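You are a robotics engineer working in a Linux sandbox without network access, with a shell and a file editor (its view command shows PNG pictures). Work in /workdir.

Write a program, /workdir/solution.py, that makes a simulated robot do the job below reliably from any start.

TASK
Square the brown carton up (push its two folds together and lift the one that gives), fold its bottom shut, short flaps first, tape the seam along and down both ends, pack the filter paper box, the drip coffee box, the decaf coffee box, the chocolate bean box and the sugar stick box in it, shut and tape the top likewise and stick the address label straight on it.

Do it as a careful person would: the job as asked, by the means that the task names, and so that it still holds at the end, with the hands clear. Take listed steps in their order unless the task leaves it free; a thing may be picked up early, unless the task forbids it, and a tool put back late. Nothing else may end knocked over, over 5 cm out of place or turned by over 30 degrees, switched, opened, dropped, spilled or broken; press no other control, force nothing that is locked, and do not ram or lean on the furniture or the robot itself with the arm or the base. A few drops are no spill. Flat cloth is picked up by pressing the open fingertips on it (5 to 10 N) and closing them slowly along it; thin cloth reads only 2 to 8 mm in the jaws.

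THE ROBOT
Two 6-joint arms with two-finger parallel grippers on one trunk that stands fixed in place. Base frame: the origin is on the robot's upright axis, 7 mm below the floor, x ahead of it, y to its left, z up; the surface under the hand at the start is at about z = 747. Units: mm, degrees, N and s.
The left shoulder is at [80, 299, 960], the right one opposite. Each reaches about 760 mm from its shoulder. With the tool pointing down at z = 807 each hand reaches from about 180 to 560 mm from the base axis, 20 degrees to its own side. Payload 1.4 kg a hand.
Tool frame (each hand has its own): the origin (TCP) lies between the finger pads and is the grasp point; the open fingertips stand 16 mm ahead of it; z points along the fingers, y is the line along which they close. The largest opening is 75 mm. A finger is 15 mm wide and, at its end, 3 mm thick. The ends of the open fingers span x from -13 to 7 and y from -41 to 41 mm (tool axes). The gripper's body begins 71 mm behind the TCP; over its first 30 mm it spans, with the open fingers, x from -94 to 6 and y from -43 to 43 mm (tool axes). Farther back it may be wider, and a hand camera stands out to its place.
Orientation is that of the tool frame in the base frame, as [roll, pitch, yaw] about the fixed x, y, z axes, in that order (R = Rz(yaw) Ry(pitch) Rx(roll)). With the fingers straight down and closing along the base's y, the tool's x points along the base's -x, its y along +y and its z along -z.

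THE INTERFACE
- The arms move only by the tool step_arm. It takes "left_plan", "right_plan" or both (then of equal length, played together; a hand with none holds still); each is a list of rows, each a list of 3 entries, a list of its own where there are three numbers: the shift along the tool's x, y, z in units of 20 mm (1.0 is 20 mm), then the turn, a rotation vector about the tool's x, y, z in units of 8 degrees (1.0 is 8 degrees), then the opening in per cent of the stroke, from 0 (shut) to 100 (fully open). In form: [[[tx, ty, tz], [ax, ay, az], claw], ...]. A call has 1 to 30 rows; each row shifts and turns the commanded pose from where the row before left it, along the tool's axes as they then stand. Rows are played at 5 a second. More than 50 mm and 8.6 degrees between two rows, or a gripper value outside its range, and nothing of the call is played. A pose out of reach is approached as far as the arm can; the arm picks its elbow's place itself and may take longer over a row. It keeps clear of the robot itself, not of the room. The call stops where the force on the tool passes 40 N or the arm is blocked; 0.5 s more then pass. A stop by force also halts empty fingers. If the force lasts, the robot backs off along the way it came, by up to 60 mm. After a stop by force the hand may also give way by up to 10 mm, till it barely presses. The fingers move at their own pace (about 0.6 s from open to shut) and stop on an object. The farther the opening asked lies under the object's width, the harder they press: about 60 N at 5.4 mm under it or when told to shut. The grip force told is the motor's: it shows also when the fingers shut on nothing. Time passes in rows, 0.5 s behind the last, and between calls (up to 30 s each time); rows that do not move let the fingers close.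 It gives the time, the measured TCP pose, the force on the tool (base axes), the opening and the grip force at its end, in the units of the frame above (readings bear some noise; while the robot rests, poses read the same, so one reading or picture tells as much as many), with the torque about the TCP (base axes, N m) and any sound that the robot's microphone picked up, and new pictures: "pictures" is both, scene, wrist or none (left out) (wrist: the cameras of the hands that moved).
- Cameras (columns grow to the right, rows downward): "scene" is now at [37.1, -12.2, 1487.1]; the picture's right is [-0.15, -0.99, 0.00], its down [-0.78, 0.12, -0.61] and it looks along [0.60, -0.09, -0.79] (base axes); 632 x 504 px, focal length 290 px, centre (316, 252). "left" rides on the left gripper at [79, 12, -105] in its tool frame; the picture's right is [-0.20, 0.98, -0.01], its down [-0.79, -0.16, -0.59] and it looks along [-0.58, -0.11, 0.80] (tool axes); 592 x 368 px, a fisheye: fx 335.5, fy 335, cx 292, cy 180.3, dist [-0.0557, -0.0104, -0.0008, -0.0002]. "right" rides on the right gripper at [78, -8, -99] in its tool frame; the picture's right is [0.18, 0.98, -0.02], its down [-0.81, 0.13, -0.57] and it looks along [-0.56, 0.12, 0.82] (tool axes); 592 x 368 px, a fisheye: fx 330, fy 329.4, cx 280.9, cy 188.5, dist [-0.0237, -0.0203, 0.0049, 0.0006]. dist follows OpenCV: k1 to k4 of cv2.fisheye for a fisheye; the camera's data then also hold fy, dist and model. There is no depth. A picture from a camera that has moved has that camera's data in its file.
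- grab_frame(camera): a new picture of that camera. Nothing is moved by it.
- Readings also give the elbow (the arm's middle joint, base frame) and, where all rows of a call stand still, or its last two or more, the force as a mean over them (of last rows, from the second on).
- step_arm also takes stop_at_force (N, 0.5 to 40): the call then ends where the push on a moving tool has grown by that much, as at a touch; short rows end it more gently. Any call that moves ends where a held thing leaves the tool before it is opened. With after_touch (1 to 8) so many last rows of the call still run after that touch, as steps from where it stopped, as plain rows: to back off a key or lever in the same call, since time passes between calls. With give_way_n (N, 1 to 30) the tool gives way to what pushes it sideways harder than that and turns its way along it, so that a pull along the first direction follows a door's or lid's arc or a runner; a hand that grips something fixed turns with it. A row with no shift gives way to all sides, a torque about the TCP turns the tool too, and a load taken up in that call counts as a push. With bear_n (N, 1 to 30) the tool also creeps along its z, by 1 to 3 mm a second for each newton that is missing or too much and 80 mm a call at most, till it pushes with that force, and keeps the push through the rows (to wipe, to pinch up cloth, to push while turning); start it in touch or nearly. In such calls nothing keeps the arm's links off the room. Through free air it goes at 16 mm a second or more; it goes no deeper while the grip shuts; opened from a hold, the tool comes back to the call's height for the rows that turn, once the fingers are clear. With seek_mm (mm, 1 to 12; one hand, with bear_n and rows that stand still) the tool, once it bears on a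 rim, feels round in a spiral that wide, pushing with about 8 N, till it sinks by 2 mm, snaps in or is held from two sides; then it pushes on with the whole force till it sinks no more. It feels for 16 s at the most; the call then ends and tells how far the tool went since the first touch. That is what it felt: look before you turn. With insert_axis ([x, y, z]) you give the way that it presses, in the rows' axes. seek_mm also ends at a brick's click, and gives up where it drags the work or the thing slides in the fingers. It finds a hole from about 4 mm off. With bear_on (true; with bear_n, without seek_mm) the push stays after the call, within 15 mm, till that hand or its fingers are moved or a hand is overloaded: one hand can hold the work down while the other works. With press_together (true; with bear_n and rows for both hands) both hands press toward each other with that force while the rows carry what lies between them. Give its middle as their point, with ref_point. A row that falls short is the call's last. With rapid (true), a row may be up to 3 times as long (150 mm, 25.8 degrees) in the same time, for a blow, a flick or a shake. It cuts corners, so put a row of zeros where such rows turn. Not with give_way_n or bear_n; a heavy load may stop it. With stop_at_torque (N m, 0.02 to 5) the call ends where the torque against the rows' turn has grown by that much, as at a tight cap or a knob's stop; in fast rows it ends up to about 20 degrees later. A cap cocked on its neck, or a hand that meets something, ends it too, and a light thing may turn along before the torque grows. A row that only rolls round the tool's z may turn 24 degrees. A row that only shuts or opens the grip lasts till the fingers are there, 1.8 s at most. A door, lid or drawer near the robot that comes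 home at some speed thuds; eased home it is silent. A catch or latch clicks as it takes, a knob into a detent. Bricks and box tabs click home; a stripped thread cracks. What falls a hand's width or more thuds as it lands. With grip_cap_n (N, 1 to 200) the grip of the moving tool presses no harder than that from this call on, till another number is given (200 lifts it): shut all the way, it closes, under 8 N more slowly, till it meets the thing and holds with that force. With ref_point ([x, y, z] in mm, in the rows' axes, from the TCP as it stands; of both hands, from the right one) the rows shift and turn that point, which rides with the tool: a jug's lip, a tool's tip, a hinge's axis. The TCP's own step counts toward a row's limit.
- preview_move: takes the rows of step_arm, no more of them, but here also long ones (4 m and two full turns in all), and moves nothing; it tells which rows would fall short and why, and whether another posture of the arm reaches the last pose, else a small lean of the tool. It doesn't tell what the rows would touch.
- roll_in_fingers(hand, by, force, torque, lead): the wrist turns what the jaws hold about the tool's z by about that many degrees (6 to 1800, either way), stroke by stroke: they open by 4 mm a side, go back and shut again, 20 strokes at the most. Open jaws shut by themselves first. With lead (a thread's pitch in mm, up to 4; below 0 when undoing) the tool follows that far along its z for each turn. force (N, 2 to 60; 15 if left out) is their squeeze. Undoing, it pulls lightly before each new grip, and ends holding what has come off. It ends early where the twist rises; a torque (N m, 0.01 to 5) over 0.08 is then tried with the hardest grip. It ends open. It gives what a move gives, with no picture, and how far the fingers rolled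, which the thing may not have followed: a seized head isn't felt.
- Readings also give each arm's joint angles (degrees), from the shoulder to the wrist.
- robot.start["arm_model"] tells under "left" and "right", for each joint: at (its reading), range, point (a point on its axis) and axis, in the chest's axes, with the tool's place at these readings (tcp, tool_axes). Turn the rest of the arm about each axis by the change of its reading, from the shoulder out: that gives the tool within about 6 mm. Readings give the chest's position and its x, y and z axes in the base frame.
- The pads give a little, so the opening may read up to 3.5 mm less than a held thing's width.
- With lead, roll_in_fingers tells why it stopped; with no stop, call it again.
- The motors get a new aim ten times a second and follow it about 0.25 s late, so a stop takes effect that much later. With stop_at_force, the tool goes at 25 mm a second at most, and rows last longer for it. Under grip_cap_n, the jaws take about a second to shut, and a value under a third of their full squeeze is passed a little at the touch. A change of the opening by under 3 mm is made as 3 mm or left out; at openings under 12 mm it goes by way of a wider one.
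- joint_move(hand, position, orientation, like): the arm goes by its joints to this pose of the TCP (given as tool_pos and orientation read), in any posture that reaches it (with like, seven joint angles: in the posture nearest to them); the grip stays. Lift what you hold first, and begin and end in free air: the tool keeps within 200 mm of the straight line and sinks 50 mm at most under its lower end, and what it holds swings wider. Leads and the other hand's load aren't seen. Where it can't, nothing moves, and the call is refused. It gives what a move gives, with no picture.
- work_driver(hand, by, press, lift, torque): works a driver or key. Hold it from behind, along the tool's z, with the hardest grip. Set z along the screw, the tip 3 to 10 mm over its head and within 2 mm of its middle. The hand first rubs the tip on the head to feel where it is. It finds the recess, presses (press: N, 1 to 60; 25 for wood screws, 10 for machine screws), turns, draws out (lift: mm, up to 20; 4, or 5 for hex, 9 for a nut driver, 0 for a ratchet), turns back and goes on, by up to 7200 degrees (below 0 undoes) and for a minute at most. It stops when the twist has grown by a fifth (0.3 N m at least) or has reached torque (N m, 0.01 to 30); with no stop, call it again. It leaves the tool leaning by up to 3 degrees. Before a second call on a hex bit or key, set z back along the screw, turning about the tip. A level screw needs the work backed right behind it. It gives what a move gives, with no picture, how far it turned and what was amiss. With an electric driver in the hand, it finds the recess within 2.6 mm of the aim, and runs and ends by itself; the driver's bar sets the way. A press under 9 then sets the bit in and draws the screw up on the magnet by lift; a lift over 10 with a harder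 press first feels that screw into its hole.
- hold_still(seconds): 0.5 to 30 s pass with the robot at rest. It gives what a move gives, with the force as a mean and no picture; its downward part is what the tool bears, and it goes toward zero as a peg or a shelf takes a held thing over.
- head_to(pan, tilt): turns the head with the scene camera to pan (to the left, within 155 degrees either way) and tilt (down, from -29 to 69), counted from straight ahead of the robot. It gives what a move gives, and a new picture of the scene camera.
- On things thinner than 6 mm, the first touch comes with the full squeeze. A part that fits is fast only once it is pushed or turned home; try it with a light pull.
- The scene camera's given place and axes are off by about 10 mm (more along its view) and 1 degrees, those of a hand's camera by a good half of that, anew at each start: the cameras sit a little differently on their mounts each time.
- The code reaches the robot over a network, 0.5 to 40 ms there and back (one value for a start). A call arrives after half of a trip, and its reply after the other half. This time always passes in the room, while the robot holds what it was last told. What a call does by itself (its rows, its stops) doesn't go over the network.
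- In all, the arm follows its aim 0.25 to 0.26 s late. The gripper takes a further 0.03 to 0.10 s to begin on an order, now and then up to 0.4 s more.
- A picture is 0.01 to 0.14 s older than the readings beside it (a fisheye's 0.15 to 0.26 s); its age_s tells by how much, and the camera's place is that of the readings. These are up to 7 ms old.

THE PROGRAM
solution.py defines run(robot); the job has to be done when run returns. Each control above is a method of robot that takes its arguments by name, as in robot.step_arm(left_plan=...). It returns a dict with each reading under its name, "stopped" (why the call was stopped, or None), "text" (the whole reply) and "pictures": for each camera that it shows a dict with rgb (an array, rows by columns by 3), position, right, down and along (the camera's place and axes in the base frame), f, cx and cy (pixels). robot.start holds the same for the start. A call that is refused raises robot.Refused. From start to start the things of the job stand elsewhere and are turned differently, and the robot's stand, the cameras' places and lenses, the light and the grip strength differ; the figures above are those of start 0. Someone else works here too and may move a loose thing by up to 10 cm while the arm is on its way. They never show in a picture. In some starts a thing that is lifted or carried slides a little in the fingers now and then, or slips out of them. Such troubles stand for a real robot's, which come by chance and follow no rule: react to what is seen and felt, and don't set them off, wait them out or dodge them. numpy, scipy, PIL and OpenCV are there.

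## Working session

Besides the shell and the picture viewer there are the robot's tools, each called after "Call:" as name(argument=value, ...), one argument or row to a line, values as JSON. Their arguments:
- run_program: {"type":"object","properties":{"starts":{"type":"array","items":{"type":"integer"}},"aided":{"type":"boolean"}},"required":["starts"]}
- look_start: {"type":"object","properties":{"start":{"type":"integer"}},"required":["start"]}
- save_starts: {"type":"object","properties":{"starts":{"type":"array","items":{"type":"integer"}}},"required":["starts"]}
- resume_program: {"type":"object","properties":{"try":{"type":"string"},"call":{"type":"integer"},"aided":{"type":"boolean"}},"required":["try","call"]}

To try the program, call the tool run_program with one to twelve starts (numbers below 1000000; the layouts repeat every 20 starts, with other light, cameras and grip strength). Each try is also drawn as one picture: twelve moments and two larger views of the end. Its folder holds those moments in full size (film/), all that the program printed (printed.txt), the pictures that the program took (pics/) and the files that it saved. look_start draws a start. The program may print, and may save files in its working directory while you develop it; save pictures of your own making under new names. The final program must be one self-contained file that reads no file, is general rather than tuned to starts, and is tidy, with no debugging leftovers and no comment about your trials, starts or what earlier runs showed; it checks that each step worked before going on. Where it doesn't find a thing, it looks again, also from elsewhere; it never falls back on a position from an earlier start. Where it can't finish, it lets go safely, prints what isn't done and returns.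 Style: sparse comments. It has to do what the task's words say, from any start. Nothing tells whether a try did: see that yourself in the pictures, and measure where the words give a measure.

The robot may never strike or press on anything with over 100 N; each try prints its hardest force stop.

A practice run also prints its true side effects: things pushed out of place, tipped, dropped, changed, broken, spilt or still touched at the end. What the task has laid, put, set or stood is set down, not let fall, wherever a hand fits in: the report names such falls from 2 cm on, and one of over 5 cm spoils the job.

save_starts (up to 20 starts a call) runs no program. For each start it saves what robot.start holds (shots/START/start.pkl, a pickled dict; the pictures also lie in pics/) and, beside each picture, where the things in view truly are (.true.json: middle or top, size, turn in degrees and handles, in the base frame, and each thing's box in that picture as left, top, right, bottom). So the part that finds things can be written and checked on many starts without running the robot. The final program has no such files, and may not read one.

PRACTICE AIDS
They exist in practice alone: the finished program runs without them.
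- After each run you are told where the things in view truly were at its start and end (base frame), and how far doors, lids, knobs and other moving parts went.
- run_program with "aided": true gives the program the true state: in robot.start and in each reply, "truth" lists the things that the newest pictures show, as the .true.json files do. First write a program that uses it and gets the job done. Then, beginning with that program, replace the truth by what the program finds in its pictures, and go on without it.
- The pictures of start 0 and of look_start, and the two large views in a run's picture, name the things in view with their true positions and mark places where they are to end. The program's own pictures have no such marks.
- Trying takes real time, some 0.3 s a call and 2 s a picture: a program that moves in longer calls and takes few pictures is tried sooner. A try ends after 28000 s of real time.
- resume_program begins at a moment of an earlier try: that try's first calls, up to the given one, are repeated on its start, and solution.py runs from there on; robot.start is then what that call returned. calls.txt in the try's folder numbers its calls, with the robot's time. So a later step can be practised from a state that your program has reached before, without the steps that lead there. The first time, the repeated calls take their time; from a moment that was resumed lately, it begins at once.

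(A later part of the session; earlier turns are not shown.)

```bash
cd /workdir && cat src/boxes.py
```

```text
# Across, along and above the table, in the carton: one at its left end, two side by side at its right, two on top.
SLOTS = dict(zip(BOXES, ((0, 53, 7), (-15, -55, 7), (17, -55, 7), (0, 45, 35), (14, -50, 47))))
# Where each had best wait on the table, so that there is room for all.
WAITING = dict(zip(BOXES, ((355, 340), (485, 340), (475, 445), (345, 440), (600, 380))))
SQUEEZE = dict(zip(BOXES, (11, 20, 20, 20, 20)))
WEIGHTS = dict(zip(BOXES, (0.5, 2, 2, 1.5, 1.2)))


def box_grip(size, along, pitch, flip=0):
    return pose((0, 0, 0), rz(180 * (flip > 0))) @ pose((along, 0, max(21 - size[2] / 2, size[2] / 2 - 13)), ry(-pitch) @ DOWN)


def packed_block(carton, name):
    x, y, z = SLOTS[name]
    return Block(carton.place @ pose((-48 if name == "drip coffee box" else x, y, z + BOXES[name][2] / 2), rz(90)), BOXES[name])


def way_in(carton, name, roll, side_mid, shift, lean_mid, lean_top):
    """Poses of a box from above the carton down to its slot."""
    (x, y, z), size = SLOTS[name], BOXES[name]
    z += size[2] / 2 + size[1] / 2 * abs(math.sin(math.radians(roll)))
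    top = HIGH + FLAP + 28 + size[2] / 2
    marks, keys = (z + 15, (z + top) / 2, top), np.transpose([(x, y, roll), (side_mid, y + shift, lean_mid), (0, y + shift, lean_top)])
    steps = [[np.interp(h, marks, key) for key in keys] + [h] for h in np.r_[np.linspace(top, z + 15, 7), z]]
    return [carton.place @ pose((x, y, h), ry(-lean) @ rz(-90)) for x, y, lean, h in steps]


def packing_plan(cell, carton, name, reach=lambda along, pitch: np.inf):
    size, balls = BOXES[name], hand_balls(BOXES[name][1] + 4)
    packed = [packed_block(carton, n) for n in list(BOXES)[:list(BOXES).index(name)]]
    solids, shaft = Solids(carton.shaft() + packed + cell.blocks["table"]), Solids(carton.shaft())
    corners = Block(np.eye(4), size).balls(200)

    def score(v):
        value, grip = reach(*v[:2]), box_grip(size, *v[:2])
        for B, slack, mouth in zip(way_in(carton, name, *v[2:])[::-1], (6, 6, 4, 2, 0, 0, 0, 0), (9, 9, 6, 3, 0, -3, -3, 0)):
            if value > -40:
                value = min(value, ease("left", B @ grip, balls, solids) + slack, shaft.room(moved(B, corners)) + mouth)
        return value - abs(v[2]) / 8 - abs(v[0]) * WEIGHTS[name] / 30

    x, end = SLOTS[name][0], size[0] / 2 - 11
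    seeds = [(along, pitch, 0, x / 2, -SLOTS[name][1] / 7, 0, 10) for along, pitch in ((10, 42), (-25, 15), (end, -6))]
    value, v = search(score, (-end, -25, -16, -30, -15, -15, -15), (end, 48, 16, 30, 15, 15, 30), 14, 100, seeds)
    return value, v[:2], way_in(carton, name, *v[2:])


def canted(B, size, roll):
    """A box tipped on one long edge, as it is held when the hand leans to the side."""
    return B @ pose((0, 0, (np.abs(rx(roll)[2]) @ size - size[2]) / 2), rx(roll))


def grasp_ease(cell, hand, name, more=()):
    """A measure of how well the hand gets at this box when it lies at B."""
    size, solids = cell.blocks[name][0].size, Solids(cell.solids(name, "table").blocks + list(more))
    balls = hand_balls(size[1] + 18)

    def measure(B, along, pitch, flip, roll=0):
        T = canted(B, size, roll) @ box_grip(size, along, pitch, flip)
        value = ease(hand, T, balls, solids)
        return (value if value < -100 else min(value, ease(hand, raised(T, 50), balls, solids))) - abs(roll) / 4

    return measure


GRASPS = (-26, -25, -1, -12), (26, 48, 1, 12)


def best_grasp(measure, B):
    return search(lambda v: measure(B, *v), *GRASPS, 12, 80)


def take_box(cell, hand, name, along, pitch, flip, roll=0):
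    B, size = cell.blocks[name][0].T, cell.blocks[name][0].size
    grip = box_grip(size, along, pitch, flip)
    cell.travel(hand, raised(canted(B, size, roll) @ grip, 50), size[1] + 20)
    cell.settle(hand)
    seen = confirm_box(cell, hand, name)
    T = cell.taken_at = raised(within_reach(hand, [raised(canted(A, size, roll) @ grip, 50) for A in (seen, B)]), -50)
    cell.move({hand: [raised(T, 40), raised(T, 2)]}, speed=50)
    cell.dry_width = size[1]
    cell.grip(hand, 0, grip_cap_n=SQUEEZE[name])
    if abs(cell.opening(hand) - size[1]) > 5:
        cell.doubted = B
        let_go(cell, hand, size[1] + 20)
        raise Trouble("the %s hand missed the %s" % (hand, name))
    del cell.blocks[name]
    cell.hold(hand, name, Block(inv(grip), size).balls(), WEIGHTS[name], inv(grip)[:3, 3])
    cell.go(hand, raised(T, 50), speed=60)
    bstate(cell, name, cell.at(hand) @ inv(grip), hand)


def let_go(cell, hand, width, way=UP):
    cell.hold(hand)
    cell.grip(hand, width)
    clear = pose(35 * way) @ cell.aim(hand)
    cell.move({hand: [clear, raised(clear, 50 - 35 * way[2])]}, speed=80, grip_cap_n=200)


def put_back(cell, hand):
    cell.travel(hand, raised(cell.taken_at, 50), speed=150)
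    cell.go(hand, cell.taken_at, speed=40, dwell=1)
    let_go(cell, hand, cell.opening(hand) + 18)


def sure_ease(measure, B, grasp):
    """How well the left hand gets at a box, should it lie a little farther off."""
    return min(measure(pose(d * unit((B[:3, 3] - foot("left")) * (1, 1, 0))) @ B, *grasp) for d in (0, 15))


def shifting_plan(cell, name, zone, hand, later):
    """How this hand can set a box down flat and clear of the zone, at a place that rates well by later."""
    B, size = cell.blocks[name][0].T, cell.blocks[name][0].size
    measure, others, toppled = grasp_ease(cell, hand, name), cell.solids(name, "table"), size[2] > BOXES[name][2]

    def place(v):
        return raised(spot(cell, *v[-3:]), size[2] / 2)

    def laid(v):
        return canted(place(v), size, v[5] + toppled * math.copysign(54, v[5]))

    def fit(v):
        outline = Block(place(v), size + (0, toppled * size[2], 0)).balls(25)
        room = min(12, others.room(outline) - 12, zone.room(outline) + 8, (cell.inland(outline).min() - 5) / 2)
        return min(room, later(place(v))) if room > -15 else room - 200

    def room(v):
        value = min(measure(B, *v[:4]) + 6, fit(v))
        if value < -90:
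            return value
        above = Solids(cell.blocks["table"]).room(moved(laid(v) @ box_grip(size, *v[:2], v[4]), hand_balls(size[1] + 18)))
        return min(value, measure(laid(v), *v[:2], v[4]) - abs(v[5]) / 4, above + 20)

    def astray(v):
        return np.linalg.norm(np.subtract(v[-3:-1], WAITING[name])) ** 0.5 / 2

    value, first = best_grasp(measure, B)
    if value < -3:
        return value, None
    spots = [WAITING[name], *itertools.product(range(240, 640, 50), range(140, 640, 50))]
    spots = [(*at, yaw) for at in spots for yaw in range(-100, 101, 25)]
    seeds = [np.r_[first, flip, 0, s] for s in sorted(spots, key=lambda s: astray(s) - fit(s))[:60] for flip in (-1, 1)]
    v = search(lambda v: room(v) - astray(v), GRASPS[0] + (-1, -8, 200, 100, -130), GRASPS[1] + (1, 8, 660, 640, 130), 10, 0, seeds)[1]
    return room(v), (hand, v[:4], laid(v), box_grip(size, *v[:2], v[4]), v[-3:])


def shift_box(cell, name, zone):
    """Sets a box where the left hand can take it as packing needs, or else at least better than now."""
    carton, zone, box = Carton(spot(cell, *BENCH), 3), Solids(zone), cell.blocks[name][0]
    measure, size = grasp_ease(cell, "left", name, [carton.block]), box.size
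    may_stay = zone.room(box.balls(25)) > -8 and size[2] == BOXES[name][2]
    for i, grasp in enumerate((packing_plan(cell, carton, name)[1], (0, 12), (-15, 40))):
        if i and may_stay and max(measure(box.T, *grasp, flip) for flip in (-1, 1)) > 3:
            return False
        plans = [shifting_plan(cell, name, zone, hand, lambda B: sure_ease(measure, B, (*grasp, 0))) for hand in HANDS]
        value, plan = max(plans, key=lambda p: p[0])
        if value >= 3:
            break
    else:
        return False
    hand, grasp, laid, grip, place = plan
    note('shift', name, hand, i, round(value), grasp.round(), place.round())
    take_box(cell, hand, name, *grasp)
    cell.travel(hand, raised(laid @ grip, 50), speed=150)
    cell.go(hand, laid @ grip, speed=40, dwell=1)
    let_go(cell, hand, size[1] + 18, laid[:3, 2])
    cell.blocks[name] = [lying(cell, place, BOXES[name])]
    bstate(cell, name, cell.blocks[name][0].T)
    return True


def pushed(block, point, normal, length):
    """Where a box slides to when a smooth finger pushes square onto its side at this point."""
    B, spread = block.T, np.sum(block.size[:2] ** 2) / 4.5
    finger, step = apply(B, point), -length / 8 * B[:3, :3] @ normal
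    for i in range(8):
        n = B[:3, :3] @ normal
        lever = np.cross(finger + i * step - B[:3, 3], n)[2]
        turn = step @ n / (spread + lever ** 2)
        B = pose(B[:3, 3] + turn * spread * n, rz(math.degrees(turn * lever)) @ B[:3, :3])
        yield B


def fetch_box(cell, name):
    """Hooks a box that is out of reach, or hemmed in, and draws it to a better place."""
    block, fist = cell.blocks[name][0], hand_balls(0)
    outline, own = Block(np.eye(4), block.size).balls(25), Solids([block])
    solids, others = cell.solids(name), cell.solids(name, "table")
    tight, bearing = min(10, others.room(moved(block.T, outline)) - 2), math.degrees(math.atan2(*(block.T[:3, 3] - foot("left"))[1::-1]))

    def worth(B):
        way = B[:2, 3] - foot("left")[:2]
        far, reach = np.linalg.norm(way), min(545 + 140 * abs(unit(way) @ B[:2, 0]), 665)
        return -max(far - reach, 260 - far, 0) - max(far - 640, 0) - max(far - 520, 0) / 4 + 2 * min(others.room(moved(B, outline)) - 25, 0)

    def stroke(v):
        face, R = rz(90 * int(v[0])), rz(bearing) @ slant(*v[2:])
        point = face @ (np.abs(face.T @ block.size) * (0.5, 0.6 * (v[0] % 1 - 0.5), 0.5))
        touch = tip(apply(block.T, point) - 12 * R[:, 2] / R[2, 2], R)
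        return [pose(s * block.T[:3, :3] @ face[:, 0]) @ touch for s in (24, 4 - v[1])], list(pushed(block, point, face[:, 0], v[1]))

    def score(v):
        (first, last), places = stroke(v)
        clear = min([0, own.room(moved(first, fist)) - 4]
                    + [ease("left", raised(T, z), fist, solids) - 2 for T in (first, last) for z in (0, 30)])
        if clear < -90:
            return 10 * clear
        clear = min([clear, cell.inland(moved(places[-1], outline)).min() - 10] + [others.room(moved(B, outline)) - tight for B in places])
        return 10 * clear + worth(places[-1]) - v[1] / 10 - v[3] / 20 - max(gap(block.T, places[-1])[1] - 25, 0)

    seeds = list(itertools.product(np.arange(0.25, 4, 0.5), [30], (-20, 0, 20), (20, 45, 58), (-90, 90)))
    value, v = search(score, (0, 5, -50, 5, -125), (3.999, 60, 50, 66, 125), samples=200, seeds=seeds)
    (first, last), places = stroke(v)
    note('fetch', name, round(worth(block.T)), round(value), v.round(1), places[-1][:2, 3].round(), round(heading(places[-1])))
    if value < worth(block.T) + 3:
        return False
    cell.travel("left", raised(first, 30), 0)
    cell.settle("left")
    confirm_box(cell, "left", name)
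    back = blend(last, first, 12 / (20 + v[1]))
    cell.move({"left": [first, Goal(last, push=WEIGHTS[name] * unit(last[:3, 3] - first[:3, 3]) / 2), back, raised(back, 35)]}, speed=40)
    cell.blocks[name] = [Block(places[-1], block.size)]
    bstate(cell, name, places[-1])
    return True


def clear_boxes(cell, zone, urgent=None):
    """Moves the boxes out of the zone, and those that the standing carton would put out of reach."""
    standing = [Carton(spot(cell, *BENCH), 3).block]

    def in_the_way(name, zone):
        return Solids(zone).room(cell.blocks[name][0].balls(25)) < -8

    def awkward(name):
        return best_grasp(grasp_ease(cell, "left", name, standing), cell.blocks[name][0].T)[0] < 3

    for _ in range(16):
        see_boxes(cell)
        waiting = sorted((n for n in BOXES if in_the_way(n, zone) or awkward(n)), key=lambda n: cell.blocks[n][0].T[0, 3])
        stuck = [n for n in waiting if not urgent or in_the_way(n, urgent)]
        if not any(shift_box(cell, n, zone) for n in waiting) and not any(fetch_box(cell, n) for n in stuck):
            break
    note('left', [(n[:5], in_the_way(n, zone)) for n in waiting])


def backstop(cell, y, beside):
    """The right fist against the carton's near wall, clear of the left hand at these poses, and the pose before it."""
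    fist, solids, body = hand_balls(0), cell.solids("carton"), Solids([cell.carton.block])

    def poses(v):
        return [cell.carton.place @ tip((-WIDE / 2 - off, y, 60), slant(*v)) for off in (3, 28)]

    def score(v):
        apart = [cell.apart({"left": Goal(L), "right": Goal(poses(v)[0])}) for L in beside]
        return min(10 * body.room(moved(poses(v)[0], fist[8:])), *apart, *(ease("right", T, fist, solids) for T in poses(v)))

    value, v = search(score, (10, 40, -180), (70, 85, 180), 25, 60)
    note('stop', round(value), v)
    return poses(v)


def shove_box(cell, name):
    """Pushes a packed box against the near wall, to make room beside it, while the other hand keeps the carton from sliding."""
    carton, (x, y, z), size = cell.carton, SLOTS[name], BOXES[name]
    fist, solids = hand_balls(0), Solids(carton.shaft())
    first, last = x + size[1] / 2 + 16, size[1] + BOARD + 3 - WIDE / 2

    def way(v):
        marks = (first, z + size[2] + 14, 3), (first, z + 18, 3), (last, z + 14, -v[1]), (last + 12, z + size[2] + 14, -v[1] / 2)
        return [carton.place @ tip((a, y + v[2], h), ry(-lean) @ rz(-90) @ ry(-v[0]) @ DOWN) for a, h, lean in marks]

    value, v = search(lambda v: min([12] + [ease("left", T, fist, solids) for T in way(v)]) - abs(v[2]) / 2 - abs(v[1] - 10) / 4,
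                      (0, 0, -5), (50, 14, 15), 11.5, 60)
    note('shove', round(value), v)
    over, down, home, back = way(v)
    stop, before = backstop(cell, y, (over, home))
    cell.travel("right", before, 0)
    cell.go("right", stop, speed=40)
    cell.move({"left": [over, down]}, speed=40)
    show(cell, 'down'); bstate(cell, name, carton.place)
    across = carton.place[:3, 0]
    for force in (2.5, 4, 5.5):
        cell.move({"left": Goal(home, push=-force * across), "right": Goal(stop, push=(force - 1) * across)}, speed=40, dwell=2)
        show(cell, 'shoved'); bstate(cell, name, carton.place)
        if across @ (cell.at("left") - home - cell.at("right") + stop)[:3, 3] < 4:
            break
    cell.move({"left": [home, back], "right": stop}, speed=40)
    cell.go("right", before, speed=60)
    cell.rest("right")


def pack_box(cell, name):
    best = packing_plan(cell, cell.carton, name)[0]
    for attempt in range(6):
        see_boxes(cell)
        if name in cell.packed:
            return
        B, measure = cell.blocks[name][0].T, grasp_ease(cell, "left", name)
        value, grasp, way = packing_plan(cell, cell.carton, name, lambda *g: 2 + max(measure(B, *g, flip) for flip in (-1, 1)))
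        note('pack', name, round(best), grasp, round(value))
        ready = cell.blocks[name][0].size[2] == BOXES[name][2] and value > min(best - 2.5, 7) - attempt / 2
        if ready or attempt == 5 or not (shift_box(cell, name, []) or fetch_box(cell, name)):
            break
    if value < -8:
        raise Trouble("the %s does not lie so that it can be packed" % name)
    take_box(cell, "left", name, *grasp, max((-1, 1), key=lambda flip: measure(B, *grasp, flip)))
    way = [B @ box_grip(BOXES[name], *grasp) for B in way]
    cell.travel("left", way[0], speed=150)
    cell.settle("left")
    confirm_carton(cell)
    cell.move({"left": way[1:]}, speed=50, dwell=1)
    show(cell, 'in', 'left')
    if cell.at("left")[2, 3] > way[-1][2, 3] + 12:
        cell.move({"left": way[-2::-1]}, speed=70)
        raise Trouble("the %s does not go down into its place" % name)
    cell.hold("left")
    cell.packed.append(name)
    cell.grip("left", BOXES[name][1] + 8)
    if name == "drip coffee box":
        cell.move({"left": way[-2:-5:-1]}, speed=70)
        cell.grip("left", 0, grip_cap_n=200)
        bstate(cell, name, cell.carton.place)
        shove_box(cell, name)
        way = way[:-2]
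    cell.move({"left": way[-2::-1]}, speed=70, grip_cap_n=200)
    bstate(cell, name, cell.carton.place)
```

```bash
cd /workdir && W=200 ./lg 084 316 0 6 | grep -v "^carton@\|^moved\|^ edge\|^ hover" | grep -n "STEP\|drip\|fetch\|shift\|left \[\|TROUBLE" | head -50; grep -i "someone\|moved" runs/084_start316/printed.txt | head -3; ls runs/084_start316 | head -30
```

```text
1:STEP 0 look the table over call 0 t 0 16:12 cpu 0
4:STEP 1 make room call 56 t 82 16:14 cpu 9
5:shift filter left 0 12 [17 32 0 -9] [372 372 98]
8:shift decaf left 0 12 [-21 24 -1 -3] [508 392 36]
11:shift sugar left 0 12 [-20 43 0 -12] [615 381 40]
14:left [('drip ', np.True_)]
16:fetch drip -134 -64 [0.9 60 -13.2 56.6 -118.3] [681 135] -72
17:TROUBLE the drip is not where it was make_room:2750 clear_boxes:2439 fetch_box:2417
18: close drip 0.87
21: close drip 0.87
24:fetch drip -143 -146 [3 5 32.5 31.9 125] [704 80] -78
25:left [('drip ', np.True_)]
26:STEP 2 square the carton call 138 t 247 16:19 cpu 55
27: close drip 0.88
30: close drip 0.87
33:fetch drip -141 -145 [3 5 32.5 31.9 125] [704 80] -78
34:left [('drip ', np.True_)]
40:STEP 3 turn its bottom up call 175 t 338 16:21 cpu 70
41:STEP 4 fold the bottom call 194 t 378 16:21 cpu 75
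45:STEP 5 tape the bottom call 274 t 537 16:24 cpu 84
57:STEP 6 turn it top up call 389 t 756 16:29 cpu 96
58: close drip 0.64
61:fetch drip -142 -145 [3 5 12.4 34.3 89] [699 74] -80
62:left [('drip ', np.True_)]
calls.txt
ck_s0.pkl
ck_s1.pkl
ck_s2.pkl
ck_s3.pkl
ck_s4.pkl
ck_s5.pkl
ck_s6.pkl
ck_s7.pkl
ck_v109.pkl
ck_v112.pkl
ck_v118.pkl
ck_v119.pkl
ck_v124.pkl
ck_v128.pkl
ck_v129.pkl
ck_v130.pkl
ck_v131.pkl
ck_v133.pkl
ck_v135.pkl
ck_v137.pkl
ck_v139.pkl
ck_v140.pkl
ck_v141.pkl
ck_v142.pkl
ck_v144.pkl
ck_v146.pkl
ck_v148.pkl
ck_v152.pkl
ck_v173.pkl
```

```bash
cd /workdir && sed -n 1,529p src/see.py
```

```text
# Hue, saturation and lightness ranges, in log chromaticity about the camera's white.
COLOURS = {"table": (95, 160, 0.14, 9, 0), "carton": (-82, -30, 0.12, 0.58, 0), "red": (-33, 24, 0.45, 9, 0),
           "handle": (-47, 24, 0.45, 9, 0), "roll": (-75, -30, 0.45, 9, 0), "grey": (-180, 180, 0, 0.25, 0),
           "label": (-180, 180, 0, 0.22, 1.45), "sheet": (-180, 180, 0, 0.2, 1.1),
           "filter paper box": (-180, 180, 0, 0.2, 1.15), "drip coffee box": (-72, -34, 0.55, 9, 0),
           "decaf coffee box": (163, 200, 0.33, 9, 0), "chocolate bean box": (0, 60, 0.2, 0.8, 0),
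           "sugar stick box": (-105, -72, 0.45, 9, 0)}


def chroma(view):
    smooth = cv2.GaussianBlur(view.rgb.astype(np.float32), (0, 0), 0.7)
    logs = np.log(smooth + 8)
    return logs[..., 0] - logs[..., 1] + 1j * (logs[..., 2] - logs[..., 1]), smooth.mean(2)


def middling(tints):
    return np.median(tints.real) + 1j * np.median(tints.imag)


def white_balance(views):
    """A camera's tint on white things; the table's lightness and tint; the saturation of any broad green surface."""
    tint, light = (np.array(a) for a in zip(*map(chroma, views)))
    pale = (np.abs(tint - (0.06 - 0.12j)) < 0.22) & (light < 225)
    white = middling(tint[pale & (light > np.percentile(light[pale], 96))])
    table = ((tint - white) * np.exp(-2.3j)).real > 0.15
    green = (np.abs(np.angle(white - tint, deg=True) - 5) < 25) & (np.abs(np.abs(tint - white) - 0.32) < 0.17)
    return white, np.median(light[table]), middling(tint[table]) - white, abs(middling(tint[green]) - white) if green.mean() > 0.01 else 0


def coloured(view, name):
    if not hasattr(view, "tint"):
        tint, light = chroma(view)
        view.tint, view.light = (tint - view.white[0]) * (light < 236), light / view.white[1]
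        view.tint.imag = np.maximum(view.tint.imag, -1.1)
    first, last, weakest, strongest, darkest = COLOURS[name]
    hue, strength = np.angle(view.tint, deg=True), np.abs(view.tint)
    if name == "decaf coffee box":
        weakest = max(weakest, view.white[3] + 0.12)
    return ((hue - first) % 360 <= last - first) & (strength >= weakest) & (strength < strongest) & (view.light > darkest)


def bare(view):
    return coloured(view, "table") & (np.abs(view.tint / view.white[2] - 1) < 0.45)


def grown(mask, by):
    return cv2.dilate(mask.astype(np.uint8), np.ones((2 * by + 1,) * 2, np.uint8)) > 0


def blobs(mask, least):
    """The mask's patches, largest first, each as its outline."""
    outlines = cv2.findContours(mask.astype(np.uint8), cv2.RETR_EXTERNAL, cv2.CHAIN_APPROX_NONE)[0]
    return [c[:, 0] for c in sorted(outlines, key=cv2.contourArea, reverse=True) if cv2.contourArea(c) >= least]


def filled(view, outlines):
    return cv2.drawContours(np.zeros(view.rgb.shape[:2], np.uint8), list(outlines), -1, 1, -1) > 0


def ahead(view, block):
    return (block.T[:3, 3] - view.T[:3, 3]) @ view.T[:3, 2] > 30


def hidden(cell, view, point=None, skip=()):
    """The pixels that the robot covers, and known things that are nearer than the point."""
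    eye = view.T[:3, 3]
    mask = view.cover([PLATE.corners()] * (view.camera == "scene"), 2).astype(np.uint8)
    for hand, (q, width) in view.hands.items():
        balls = arm_balls(hand, q, hand_balls(width), whole=True)
        for *centre, radius in balls[:32] if hand == view.camera else balls:
            if (centre - eye) @ view.T[:3, 2] > radius:
                at = view.project(centre + (radius + 5) * np.vstack([view.T[:3, :3].T, np.zeros(3)]))
                cv2.circle(mask, tuple(at[3].astype(int).tolist()), int(np.linalg.norm(at - at[3], axis=1).max() * 1.1) + 1, 1, -1)
    if point is not None:
        nearer = [b for b in cell.solids("table", "trunk", *skip).blocks if b.T[2, 3] + b.size.max() / 2 > point[2]
                  and np.linalg.norm(b.T[:3, 3] - eye) < np.linalg.norm(point - eye) and ahead(view, b)]
        mask |= view.cover([b.balls(60)[:, :3] for b in nearer])
    return mask > 0


def match(layers, start, span, samples=60):
    """Fit outlines to pictures. Each layer is a view, its pixels' weights, the convex parts shape(v) to lay over them,
    and perhaps parts that screen these. Gives the v that covers the most weight, how well the first layer is filled, and that weight."""
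    start, span = np.array(start, float), np.array(span, float)
    windows = []
    for view, weights, *shapes in layers:
        seen = view.project(np.vstack([p for step in np.vstack([np.diag(span), -np.diag(span)]) for p in shapes[0](start + step)]))
        low, high = (np.clip(p, 0, weights.shape[::-1]).astype(int) for p in (seen.min(0) - 8, seen.max(0) + 8))
        if (high - low).min() > 3:
            zoom = 360 / (high - low).max()
            field = cv2.resize(weights[low[1]:high[1], low[0]:high[0]].astype(np.float32), None, fx=zoom, fy=zoom)
            windows.append((view, shapes, low, zoom, field, cv2.GaussianBlur(field, (0, 0), max(2, 0.9 * zoom))))
        elif not windows:
            return start, 0.0, 0.0

    def drawn(v, view, shapes, low, zoom, field, _):
        canvas = np.zeros(field.shape, np.uint8)
        for ink, parts in zip((1, 0), (shape(v) for shape in shapes)):
            if parts:
                points = 8 * ((view.project(np.vstack(parts)) - low + 0.5) * zoom - 0.5)
                for part in np.split(np.clip(points, -1e5, 1e5).astype(np.int32), np.cumsum([len(p) for p in parts])[:-1]):
                    cv2.fillConvexPoly(canvas, cv2.convexHull(part), ink, shift=3)
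        return canvas

    def score(v):
        doubt, canvases = 0.002 * np.sum(((v - start) / span) ** 2), [drawn(v, *w) for w in windows]
        return sum((cv2.mean(w[5], c)[0] - doubt) * cv2.countNonZero(c) / w[3] ** 2 for w, c in zip(windows, canvases))

    v = search(score, start - span, start + span, samples=samples, seeds=[start])[1]
    for step in (1.0, -0.5):
        simplex = v + step * np.vstack([np.zeros(len(v)), np.diag(np.minimum(span, 3))])
        v = minimize(lambda u: -score(u), v, method="Nelder-Mead", options={"initial_simplex": simplex, "xatol": 0.1, "fatol": 9}).x
    covered = windows[0][4][drawn(v, *windows[0]) > 0]
    return v, covered.sum() / (np.maximum(np.abs(covered), 0.2).sum() + 1), score(v)


def weighed(mask, covered):
    return np.where(mask, 1.0, np.where(covered, 0.0, -1.0))


def on_table(cell, view, outline, height=0.0):
    return view.on_plane(outline, (0, 0, cell.table + height))


def footprint(points):
    """Middle, turn of the longer side, and sides of the smallest rectangle round the points."""
    (x, y), (a, b), turn = cv2.minAreaRect(points[:, :2].astype(np.float32))
    return vec(x, y, wrap(turn + 90 * (b > a), 180)), max(a, b), min(a, b)


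def patches(cell, view, mask, height, sizes, beyond=60):
    """The mask's patches over the table whose longer side lies within the sizes, with their footprints."""
    for outline in blobs(mask, 12):
        if view.rays(outline)[:, 2].max() < -0.1:
            middle, length, _ = footprint(on_table(cell, view, outline, height))
            if sizes[0] < length < sizes[1] and cell.inland(middle) > -beyond:
                yield outline, middle


def find_table(cell, view, points):
    over = points[(np.abs(points[:, :2] - (430, 50)) < (280, 380)).all(1) & (np.abs(points[:, 2] - 755) < 50), 2]
    cell.table = max(over, key=lambda z: np.sum(np.abs(over - z) < 2)) - 13
    cell.blocks["table"] = [Block(pose((600, 0, cell.table - 50)), (1400, 3000, 100))]
    outlines = blobs(opened(bare(view) & ~hidden(cell, view), 3), 1500)
    if not outlines:
        raise Trouble("the table is not in sight")
    cell.edges = ConvexHull(on_table(cell, view, np.vstack(outlines))[:, :2]).equations


def find_sheet(cell, view):
    """The instruction sheet that stands on the table, to keep clear of it."""
    paper = opened(filled(view, blobs(coloured(view, "sheet") & ~hidden(cell, view), 1500)), 15)
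    for outline in blobs(paper, 1500):
        lower = outline[outline[:, 1] > outline[:, 1].max() - 70]
        hull = cv2.approxPolyDP(cv2.convexHull(on_table(cell, view, lower)[:, :2].astype(np.float32)), 20, True)[:, 0]
        sides = [(a, b) for a, b in zip(hull, np.roll(hull, 1, 0)) if abs(a[1] - b[1]) > 200 and cell.inland((a + b) / 2) > 0]
        if sides:
            a, b = min(sides, key=lambda ends: ends[0][0] + ends[1][0])
            turn = wrap(math.degrees(math.atan2(*(a - b)[::-1])) - 90, 180)
            v, quality, _ = match([(view, weighed(paper, False), lambda v: [sheet_block(spot(cell, *v)).corners()])],
                                  (*(a + b) / 2, turn), (40, 60, 12))
            note('sheet', v, round(quality, 2))
            if quality > 0.7:
                cell.blocks.setdefault("sheet", []).append(sheet_block(spot(cell, *v)))


def find_flat_in(cell, view):
    mask = opened(filled(view, blobs(opened(coloured(view, "carton"), 3) & (cell.inland(ground(cell, view)) > 0), 500)), 9)
    starts = [(*cell.flat[:2, 3], heading(cell.flat))] if cell.flat is not None else []
    for _, (x, y, turn) in patches(cell, view, mask, 8, (250, 520)):
        starts.append((*((x, y) + 75 * rz(wrap(turn - 90, 180))[:2, 1]), wrap(turn - 90, 180)))
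    for start in starts:
        weights = carton_weights(cell, view, vec(*start[:2], cell.table))
        v, quality, _ = match([(view, weights, lambda v: [flat_block(spot(cell, *v)).corners()])], start, (50, 50, 20))
        vnote('flat', v, round(quality, 2))
        if quality > 0.7 and abs(v[2]) < 65:
            cell.card_light = np.median(view.light[view.cover([flat_block(spot(cell, *v)).corners()]) & (weights > 0)])
            return spot(cell, *v)


def ground(cell, view):
    rays = view.rays(np.dstack(np.indices(view.rgb.shape[:2])[::-1]))
    return view.T[:3, 3] + rays * ((cell.table - view.T[2, 3]) / np.minimum(rays[..., 2:], -0.01))


def carton_weights(cell, view, middle):
    """Brown counts for less where the room beyond the table, the tape roll or the orange box may be brown too."""
    brown = opened(coloured(view, "carton") | coloured(view, "roll"), 2) > 0
    similar = [b.corners() for n in ("gun", "sheet", "drip coffee box") for b in cell.blocks.get(n, [])]
    doubtful = (cell.inland(ground(cell, view)) < 0) | view.cover(similar, 1)
    covered = hidden(cell, view, middle, ["carton"]) | (coloured(view, "sheet") & ("label" in cell.holding.values()))
    weights = weighed(brown | filled(view, blobs(brown & ~doubtful, 500)), covered)
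    return np.where((doubtful | hidden(cell, view)) & (weights > 0), 0.3, weights)


def find_gun_in(cell, view, expected=None):
    mask = coloured(view, "red")
    found = [middle[:2] for _, middle in patches(cell, view, opened(mask, 2), 48, (55, 190))]
    starts = [] if expected is None else [(*expected[:2, 3], heading(expected))]
    for hub, handle in itertools.permutations(found, 2):
        if 100 < np.linalg.norm(hub - handle) < 155:
            turn = math.degrees(math.atan2(*(hub - handle)[::-1])) - 12
            starts.append((*(hub - rz(turn)[:2, :2] @ (32, 11)), turn))
    layer = view, weighed(mask, hidden(cell, view)), lambda v: gun_parts(raised(spot(cell, *v), 29), view)[:2]
    for start in starts:
        v, quality, _ = match([layer], start, (15, 15, 10), 10)
        vnote('gun', v, round(quality, 2))
        if quality > 0.7:
            return raised(spot(cell, *v), 29)


def gun_layers(view, covered, posed):
    red = coloured(view, "red")
    masks = (coloured(view, "handle"), slice(1)), (red, slice(1, 2)), (red | coloured(view, "roll"), slice(3))
    return [(view, weighed(mask, covered), lambda v, part=part: gun_parts(posed(v), view)[part], lambda v: gun_screen(posed(v), view))
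            for mask, part in masks]


def find_fallen_gun_in(cell, view):
    """Tries each way of lying, turned all round about whatever may be the handle."""
    handle, fits = pose((-88, -18, 0)), []
    lookalikes = view.cover([b.corners() for name in ("carton", "drip coffee box") for b in cell.blocks.get(name, [])])
    own = (coloured(view, "red") | coloured(view, "roll")) & ~lookalikes

    def promise(G):
        shown = view.cover(gun_parts(G, view)) & ~view.cover(gun_screen(G, view))
        return np.sum(own[shown] - 0.4) + 10 * min(cell.inland(G[:3, 3]) + 50, 0)

    def guesses():
        for outline, _ in patches(cell, view, opened(coloured(view, "red"), 2), 48, (30, 230), 250):
            for rest in GUN_RESTS:
                at = on_table(cell, view, outline, (rest @ handle)[2, 3]).mean(0)
                yield max((pose(at, rz(turn) @ rest[:3, :3]) @ inv(handle) for turn in range(0, 360, 12)), key=promise)

    for G in guesses():
        def posed(v):
            pivot = pose((G @ handle)[:3, 3], rz(heading(G)))
            return pivot @ pose((*v[:2], 0), rz(v[2]) @ ry(v[3])) @ inv(pivot) @ G

        covered = hidden(cell, view, G[:3, 3], ["gun"]) | coloured(view, "carton")
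        v, quality, weight = match(gun_layers(view, covered, posed)[::-1], np.zeros(4), (25, 25, 12, 3), 20)
        vnote('  fallen', G[:3, 3].round(), round(heading(G)), v.round(), round(quality, 2), round(weight))
        if quality > 0.45 and np.mean(coloured(view, "red")[view.cover(gun_parts(posed(v), view)[:1])]) > 0.3:
            fits.append((weight + promise(posed(v)), posed(v)))
    return max(fits, key=lambda fit: fit[0], default=(0, None))[1]


def find_handle_in(cell, view, G):
    """The gun's sideways place by its handle alone, for a hand too near to see the rest."""
    def posed(v):
        return pose(v[0] * rz(heading(G))[:, 1]) @ G

    own = coloured(view, "red") | (np.abs(np.angle(view.tint, deg=True)) < 24) & (np.abs(view.tint) > 0.25)
    weights = np.select([own, bare(view), hidden(cell, view)], [1, -1, 0], -0.3)
    v, quality, _ = match([(view, weights, lambda v: gun_parts(posed(v), view)[:1], lambda v: gun_screen(posed(v), view))], [0], [30], 20)
    vnote('  handle', v.round(), round(quality, 2))
    return posed(v) if quality > 0.5 and abs(v[0]) < 35 else None


def find_label_in(cell, view):
    fits = []
    for outline, middle in patches(cell, view, opened(coloured(view, "label"), 2), FEEDER[2], (70, 135)):
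        face = filled(view, [cv2.convexHull(outline)])
        dark = (view.light < 0.45 * np.median(view.light[face])) & ~bare(view)
        if np.mean(dark[grown(face, 7) & ~grown(face, 2)]) > 0.25:
            fits.append(match([(view, weighed(face, hidden(cell, view)),
                                lambda v: [Block(raised(spot(cell, *v), FEEDER[2]), LABEL).corners()])], (*middle[:2], wrap(middle[2], 90)), (15, 15, 20), 10))
    v, quality, _ = max(fits, key=lambda fit: fit[1], default=(None, 0, 0))
    vnote('label', v, round(quality, 2))
    return raised(spot(cell, *v), FEEDER[2]) if quality > 0.75 else None


def find_box_in(cell, view, name):
    """The box, and how much of it fits for certain."""
    white, known = name == "filter paper box", cell.blocks.get(name, [])
    others = ["gun", "feeder", "sheet"] + [n for n in BOXES if white and n != name] + ["carton"] * (cell.carton is not None)
    taken = view.cover([b.corners() for n in others for b in cell.blocks.get(n, []) if ahead(view, b)], 1) & ~bare(view)
    mask = coloured(view, name) & ~taken & ~hidden(cell, view)
    mask = opened(cv2.morphologyEx(mask.astype(np.uint8), cv2.MORPH_CLOSE, np.ones((3, 3), np.uint8)), 3)
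    fits = [(0, None, 0)]
    for outline, middle in patches(cell, view, mask, 25, (35, 190)):
        patch = filled(view, [cv2.convexHull(outline)])
        lit = np.percentile(view.light[patch], 80)
        if lit < (1.3 if white else 0.6):
            continue
        top = filled(view, [cv2.convexHull(np.argwhere(patch & (view.light > 0.75 * lit))[:, ::-1].astype(np.int32))])
        covered = taken | hidden(cell, view, vec(*middle[:2], cell.table + 20), [name]) & ~opened(bare(view), 3).astype(bool)
        for block in known:
            expected = view.cover([block.corners()])
            shown = expected & ~grown(covered, 1)
            if shown.sum() < 0.85 * expected.sum() and np.sum(shown & patch) > 0.72 * np.sum(shown | patch):
                return block, 1.0
        for size in BOXES[name][WAYS_UP]:
            v, quality, weight = match([(view, weighed(top, covered), lambda v: [lying(cell, v, size).corners()[1::2]]),
                                        (view, 0.5 * weighed(patch, covered | (view.light < 0.55 * lit)),
                                         lambda v: [lying(cell, v, size).corners()])], middle, (25, 25, 90), 30)
            fitted = view.cover([lying(cell, v, size).corners()], 1)
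            quality, unseen = quality * np.mean(fitted[patch]), np.mean(covered[fitted | patch])
            vnote('  ', size, round(quality, 2), round(weight / (top.sum() + 0.5 * patch.sum()), 2), round(unseen, 2))
            if quality > 0.4:
                doubt = (size[2] > BOXES[name][2]) * (0.05 + 0.4 * unseen) + 0.3 * (1 - quality)
                fits.append((weight / (top.sum() + 0.5 * patch.sum()) - doubt, lying(cell, v, size), quality - unseen / 2))
    return max(fits, key=lambda fit: fit[0])[1:]


def lying(cell, v, size):
    return Block(raised(spot(cell, *v), size[2] / 2), size)


def fit_carton(cell, view, guess, reach):
    """The carton near its guessed place, with the lean of its walls and of its open flaps."""
    end = int(guess.turns > 1)
    loose = 0.01 + 25 * (guess.turns % 2) * (guess.flaps[end] < 45)

    def posed(v):
        carton = Carton(spot(cell, *v[:3]), guess.turns, guess.flaps, v[3])
        carton.flaps[end] = v[4:6]
        return carton

    def shrunk(v):
        carton = posed(v)
        return [p + v[6] / 100 * (carton.body[:3, 3] - p) for p in carton.parts()]

    start = (*guess.place[:2, 3], heading(guess.place), 0, *guess.flaps[end], 1)
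    span = (reach, reach, 8 + reach / 4, 0.01 + 25 * (guess.flaps[0, 0] < 45), *loose, 3)
    weights = carton_weights(cell, view, guess.body[:3, 3] - 40 * UP)
    v, quality, weight = match([(view, weights, shrunk)], start, span, 2 * reach)
    outline = view.cover(posed(v).parts(), 2)
    spill = np.sum((weights == 1) & grown(outline, 12) & ~outline) / max(np.sum((weights != 0) & outline), 1)
    shading = np.mean((view.cover(posed(v).lid()) == (view.light > 0.75 * cell.card_light))[outline & (weights > 0)])
    vnote('  fit', guess.turns, v.round(), round(quality, 2), round(spill, 2), round(shading, 2))
    return quality - 2 * spill, shading, posed(np.r_[v[:4], np.where(guess.flaps[end] < 45, np.minimum(v[4:6], 30), guess.flaps[end])])


def find_carton_in(cell, view, rolls=(0,)):
    """Its outline is much the same however it is rolled; the lit top tells these apart."""
    known, fits = cell.carton, []
    for n in rolls:
        for reach in (25, 130) * (0 <= known.turns + n <= 3):
            quality, shading, carton = fit_carton(cell, view, known.at(known.place, n), reach)
            if quality > 0.6:
                fits.append((quality + shading - 0.15 * abs(n), carton))
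            if quality > 0.82:
                break
    return max(fits, key=lambda fit: fit[0], default=(0, None))[1]


def glances(cell):
    """Pictures to search in: as things stand, with the hands out of the way, then from elsewhere."""
    yield cell.look()
    cell.rest()
    for gaze in ((0, 56), (25, 48), (-25, 48)):
        yield cell.look(gaze=gaze)
    for hand in HANDS:
        if not cell.holding[hand]:
            for T in (chain(hand, vec(*q))[-1] for q in (SURVEY[4], SURVEY[-1])):
                if ease(hand, T, hand_balls(STROKE), cell.solids(beside=hand)) > 15:
                    cell.travel(hand, T, STROKE, dwell=2)
                    yield cell.look(hand)
            cell.rest(hand)


def look_for(cell, name, finder, *args):
    for view in glances(cell):
        found = finder(cell, view, *args)
        if found is not None:
            return found
    raise Trouble("the %s is nowhere to be seen" % name)


def alike(expected, found, within=12):
    return found is not None and gap(expected, found)[0] < within and abs(wrap(heading(found) - heading(expected), 180)) < within


def confirm(cell, name, place, seen_there):
    """The arms may hinder a last look, so a place that a clear look has since borne out is not doubted again."""
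    if not seen_there and not alike(place, cell.doubted, 4):
        cell.doubted = place
        raise Trouble("the %s is not where it was" % name)


def set_carton(cell, carton):
    cell.carton, cell.blocks["carton"] = carton, [carton.block]


def see_carton(cell, rolls=(0,)):
    set_carton(cell, look_for(cell, "carton", find_carton_in, rolls))
    return cell.carton


def confirm_carton(cell):
    if cell.carton is None:
        return confirm(cell, "carton", cell.flat, alike(cell.flat, find_flat_in(cell, cell.look())))
    found = find_carton_in(cell, cell.look())
    confirm(cell, "carton", cell.carton.place, alike(cell.carton.place, found and found.place))


def box_weights(cell, view, name, box, margin):
    """For a box's whole outline, lit or in shadow, within the margin of its guessed place."""
    inside, around = (view.cover([Block(box.T, box.size + (m, m, 0)).corners()]) for m in (0, margin))
    sheet = view.cover([b.balls(60)[:, :3] for b in cell.blocks.get("sheet", []) if ahead(view, b)], 8)
    own, covered, unsure = coloured(view, name), hidden(cell, view), sheet & (name == "filter paper box")
    if name == "filter paper box":
        own = (np.abs(view.tint) < 0.22 + 0.1 * (view.light > 1.6)) & ((view.tint / view.white[2]).real < 0.15) & ~covered | own & inside
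    parts = blobs(opened(own & (inside & ~unsure | around & ~sheet & (cell.inland(ground(cell, view)) > 20)), 3), inside.sum() / 40)
    return np.select([opened(bare(view), 5) > 0, filled(view, parts and [cv2.convexHull(np.vstack(parts))]), own & inside, covered],
                     [-1, 1, 0.2, 0], -0.2)


def close_look(cell, name, point):
    """A picture from the nearer hand, with nothing between its camera and the point."""
    hand, solids = HANDS[int(point[1] < 0)], cell.solids(name)
    bearing = math.degrees(math.atan2(*(point - foot(hand))[1::-1]))

    def eye(v):
        R = slant(bearing + v[0], v[1], bearing + v[0])
        return pose(point - v[2] * R @ unit(vec(-0.5, 0, 0.87)), R)

    def tool(v):
        return eye(v) @ pose(-cell.arms[hand].mount[:3, 3])

    def score(v):
        sight = solids.room(np.c_[np.linspace(point, eye(v)[:3, 3], 9)[2:], np.zeros(7)])
        return 3 * min(ease(hand, tool(v), hand_balls(STROKE), solids), 25) + min(sight, 45) - abs(v[1] + 10) / 3 - abs(v[2] - 280) / 10

    cell.travel(hand, tool(search(score, (-60, -25, 240), (60, 35, 340), 117, 60, [(0, -10, 280)])[1]), STROKE, dwell=2)
    view = cell.look(hand)
    cell.rest(hand)
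    return view


def find_box_closely(cell, far, name, guess):
    views, fits = (close_look(cell, name, guess.T[:3, 3]), far), []
    weights = [share * box_weights(cell, view, name, guess, 120) for view, share in zip(views, (1, 4))]
    for size in BOXES[name][WAYS_UP]:
        v, quality, weight = match([(view, w, lambda v: [lying(cell, v, size).corners()]) for view, w in zip(views, weights)],
                                   (*guess.T[:2, 3], heading(guess.T)), (70, 70, 100), 200)
        vnote('  ', size, v.round(), round(quality, 2), round(weight))
        fits.append((weight, lying(cell, v, size) if quality > 0.7 else None))
    return max(fits, key=lambda fit: fit[0])[1]


def confirm_box(cell, hand, name):
    """A last look from the hand, which also mends small errors in the box's turn and sideways place."""
    view, box = cell.look(hand), cell.blocks[name][0]
    v, quality, _ = match([(view, box_weights(cell, view, name, box, 50), lambda v: [lying(cell, v, box.size).corners()])],
                          (*box.T[:2, 3], heading(box.T)), (15, 15, 20), 20)
    error = inv(box.T) @ lying(cell, v, box.size).T
    note('  hover', error[:2, 3].round(), round(heading(error)), round(quality, 2))
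    there = quality > 0.7 and np.all(np.abs((*error[:2, 3], heading(error))) < (27, 14, 22))
    confirm(cell, name, box.T, there)
    if there:
        box.T = box.T @ pose((0, error[1, 3], 0), error[:3, :3])
    return box.T


def see_flat(cell):
    cell.flat = look_for(cell, "flat carton", find_flat_in)
    cell.blocks["carton"] = [flat_block(cell.flat)]
    return cell.flat


def see_gun(cell):
    G = look_for(cell, "tape gun", find_fallen_gun_in if cell.gun_out else find_gun_in)
    cell.blocks["gun"] = gun_blocks(G)
    return G


def see_held_gun(cell, hand):
    """The gun's pose in this hand, seen edge on by the head and face on by the other hand."""
    expected, pivot = cell.at(hand) @ inv(cell.gun_grip), pose(cell.gun_grip[:3, 3])

    def posed(v):
        return expected @ pivot @ nudge(v) @ inv(pivot)

    def layers(view):
        return gun_layers(view, hidden(cell, view) & coloured(view, "grey"), posed)

    v, quality, _ = match(layers(cell.look(other(hand))) + layers(cell.look()), np.zeros(6), (20, 8, 5, 2, 2, 15))
    note('  held', v.round(1), round(quality, 2))
    if quality < 0.4:
        raise Trouble("the tape gun is not seen in the %s hand" % hand)
    return posed(v)


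def see_label(cell):
    cell.label = look_for(cell, "address label", find_label_in)
    cell.blocks["feeder"] = feeder_blocks(cell.label)
    return cell.label


def see_boxes(cell):
    missing = [n for n in BOXES if n not in cell.packed][::-1]
    cell.rest()
    for view in glances(cell):
        for name in missing[:]:
            block, surety = find_box_in(cell, view, name)
            if block and (surety < 0.8 or block.size[2] > BOXES[name][2] or alike(block.T, cell.doubted)):
                note('  close', name[:5], round(surety, 2)); bnote(cell, name, block)
                block = find_box_closely(cell, view, name, block) or surety > 0.65 and block
                bnote(cell, name, block)
                if block and alike(block.T, cell.doubted):
                    cell.doubted = block.T
            if block:
                cell.blocks[name] = [block]
                missing.remove(name)
        if not missing:
            return
    if missing != [cell.lost_over_carton]:
        raise Trouble("the %s is nowhere to be seen" % missing[0])
    cell.packed += missing


def get_ready(cell):
    views = survey(cell)
    points = fit_calibration(cell, views)
    cell.white = {c: white_balance([v for v in views if v.camera == c]) for c in HANDS + ("scene",)}
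    view = cell.look()
    find_table(cell, view, points)
    find_sheet(cell, view)


def find_things(cell):
    cell.gun_home = see_gun(cell)
    see_label(cell)
    see_flat(cell)
    see_boxes(cell)
```

```bash
cd /workdir && T=1 W=200 ./lg 084 316 0 2 | head -70; cat dev.py | head -60
```

```text
STEP 0 look the table over call 0 t 0 16:12 cpu 0
 1.3 1.7 9.1 -2.7 -1.5 -0.2 -0.4] miss 0.2546454044113585 tips [0 -0.6 -0.2 0.2 1.3 -0.1 -0.2 -0.1 0] 493
sheet [788.2 -45.9 1.6] 1.0
STEP 1 make room call 56 t 82 16:14 cpu 9
shift filter left 0 12 [17 32 0 -9] [372 372 98]
 hover [-2 1] -1 1.0
 filte [3 4 -4] 1
 filte [7 4 0] 1
shift decaf left 0 12 [-21 24 -1 -3] [508 392 36]
 hover [-2 5] 0 1.0
 decaf [0 1 -1] 0 tilt 2 
 decaf [1 5 0] 2
shift sugar left 0 12 [-20 43 0 -12] [615 381 40]
 hover [7 3] 1 0.99
 sugar [2 2 -7] 1 tilt 2 
 sugar [6 9 0] 1
left [('drip ', np.True_)]
dragged t=191 l[419 149 765] e[1 -6 -3] F[2 -2 6] o40 r[437 -60 767] e[0 2 0] F[3 0 6] o40 bw=178 
fetch drip -134 -64 [0.9 60 -13.2 56.6 -118.3] [681 135] -72
 hover [-2 -2] 0 0.59
TROUBLE the drip is not where it was make_room:2750 clear_boxes:2439 fetch_box:2417
 close drip 0.87
 err 131 [6 -2] -1 40.0
 err 134 [2 7] 3 40.0
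 close drip 0.87
 err 135 [6 -2] -1 40.0
 err 138 [1 8] 3 40.0
fetch drip -143 -146 [3 5 32.5 31.9 125] [704 80] -78
left [('drip ', np.True_)]
STEP 2 square the carton call 138 t 247 16:19 cpu 55
 close drip 0.88
 err 142 [6 -3] -1 40.0
 err 145 [3 6] 2 40.0
 close drip 0.87
 err 146 [6 -2] -1 40.0
 err 149 [1 8] 3 40.0
fetch drip -141 -145 [3 5 32.5 31.9 125] [704 80] -78
left [('drip ', np.True_)]
square 14 [-58 0 10 0 -35 15 35 0]
open t=296 l[373 238 754] e[-1 0 1] F[-3 16 6] o0 r[451 -128 779] e[1 3 -3] F[3 -12 0] o0 C[409 127 747] y-80 t3 bw=178 
open t=297 l[374 236 755] e[-1 -2 2] F[-6 24 0] o0 r[454 -121 782] e[3 11 0] F[4 -25 2] o0 C[410 127 741] y-79 t0 bw=170 
open t=300 l[373 237 754] e[-2 -1 -1] F[-3 15 -1] o0 r[454 -100 840] e[7 13 10] F[4 -12 6] o0 C[412 127 741] y-78 t0 bw=145 
over t=325 r[399 64 848] e[-6 1 -8] F[1 -1 2] o0 C[411 85 741] y-83 t0 bw=45 
carton@173 0 [409 85] 7 off [0 22] -5 shear 0 [0 0] err [-2 2] 0
import sys,pickle,json,glob,os
for f in open('/workdir/src/ORDER').read().split():
    exec(open(f'/workdir/src/{f}.py').read())
from PIL import Image
np.set_printoptions(precision=2,suppress=True,linewidth=200)
def load(png):
    d=json.load(open(png[:-4]+'.json'));d['rgb']=np.array(Image.open(png).convert('RGB'));return View(d)
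def tile(ims,cols,out='/workdir/v/a.png'):
    h=max(i.shape[0] for i in ims);w=max(i.shape[1] for i in ims)
    cols=min(cols,len(ims))
    W=np.zeros((h*((len(ims)+cols-1)//cols),w*cols,3),np.uint8)
    for k,i in enumerate(ims):
        if i.ndim==2:i=np.dstack([i]*3)
        W[(k//cols)*h:(k//cols)*h+i.shape[0],(k%cols)*w:(k%cols)*w+i.shape[1]]=i
    Image.fromarray(W).save(out)

def note(*a): print(*a)
class FakeRobot:
    def __init__(s,n): s.start=pickle.load(open(f'/workdir/shots/{n}/start.pkl','rb'))
def load_views(f):
    out=[]
    for d in pickle.load(open(f,'rb')):
        v=View.__new__(View);v.__dict__.update(d);out.append(v)
    return out
def true_things(s):
    return {t['name']:t for c in ('scene','left','right') for t in json.load(open(f'/workdir/shots/{s}/pics/000_{c}.true.json'))['things']}

def ortho(v,F,xr,yr,z,s=3,grid=20):
    X,Y=np.meshgrid(np.arange(xr[0],xr[1],1/s),np.arange(yr[1],yr[0],-1/s))
    P=apply(F,np.dstack([X,Y,np.full_like(X,z)]))
    uv=v.project(P).astype(np.float32)
    im=cv2.remap(v.rgb,uv[...,0],uv[...,1],cv2.INTER_CUBIC)
    im=(255*(im/255.)**0.7).astype(np.uint8)
    if grid:
        for x in range(-(-xr[0]//grid)*grid,xr[1],grid):
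            cv2.putText(im,str(x),(int((x-xr[0])*s)-10,10),0,0.35,(255,255,0))
            for y in range(-(-yr[0]//grid)*grid,yr[1],grid):
                cv2.circle(im,(int((x-xr[0])*s),int((yr[1]-y)*s)),1,(0,255,0),-1)
                cv2.putText(im,str(y),(0,int((yr[1]-y)*s)+4),0,0.35,(255,255,0))
    return im
def use_cal(s):
    d=pickle.load(open(f'/workdir/cal/{s}.pkl','rb'))
    for h in HANDS: ZERO[h],_,FOOTING[h]=d[h]
    return d
def layout(s,boxes=True):
    K=json.load(open(f'/workdir/cal/{s}_truth.json'))
    if isinstance(K,list): K={t['name']:t for t in K}
    K={**true_things(s),**K}
    tp=lambda n:pose(K[n]['centre'],rz(K[n]['yaw']))
    c=Cell.__new__(Cell);c.table=min(t['foot_top_z'][0] for n,t in K.items() if n.endswith('box'))
    c.blocks={'trunk':TRUNK,'table':[Block(pose((600,0,c.table-50)),(1400,3000,100))]}
    for n,t in K.items():
        if n.endswith('box') and boxes: c.blocks[n]=[Block(tp(n),t['size'])]
    c.gun_home=tp('red tape gun');c.blocks['gun']=gun_blocks(c.gun_home)
    c.blocks['feeder']=[Block(tp('address label')@pose((0,20,-37)),(120,145,75))]
    k=K['brown carton inside'];c.flat=pose((*k['top'][:2],c.table),rz(k['yaw']+90))@pose((44.5,0,0))
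    if boxes: c.blocks['carton']=[Block(c.flat@pose((0,-75,6)),(253,372,12))]
    c.K=K;return c
def from_ck(name):
    """name like 063_start0/ck_s3 ; gives the cell (and .view if it is a picture)"""
```

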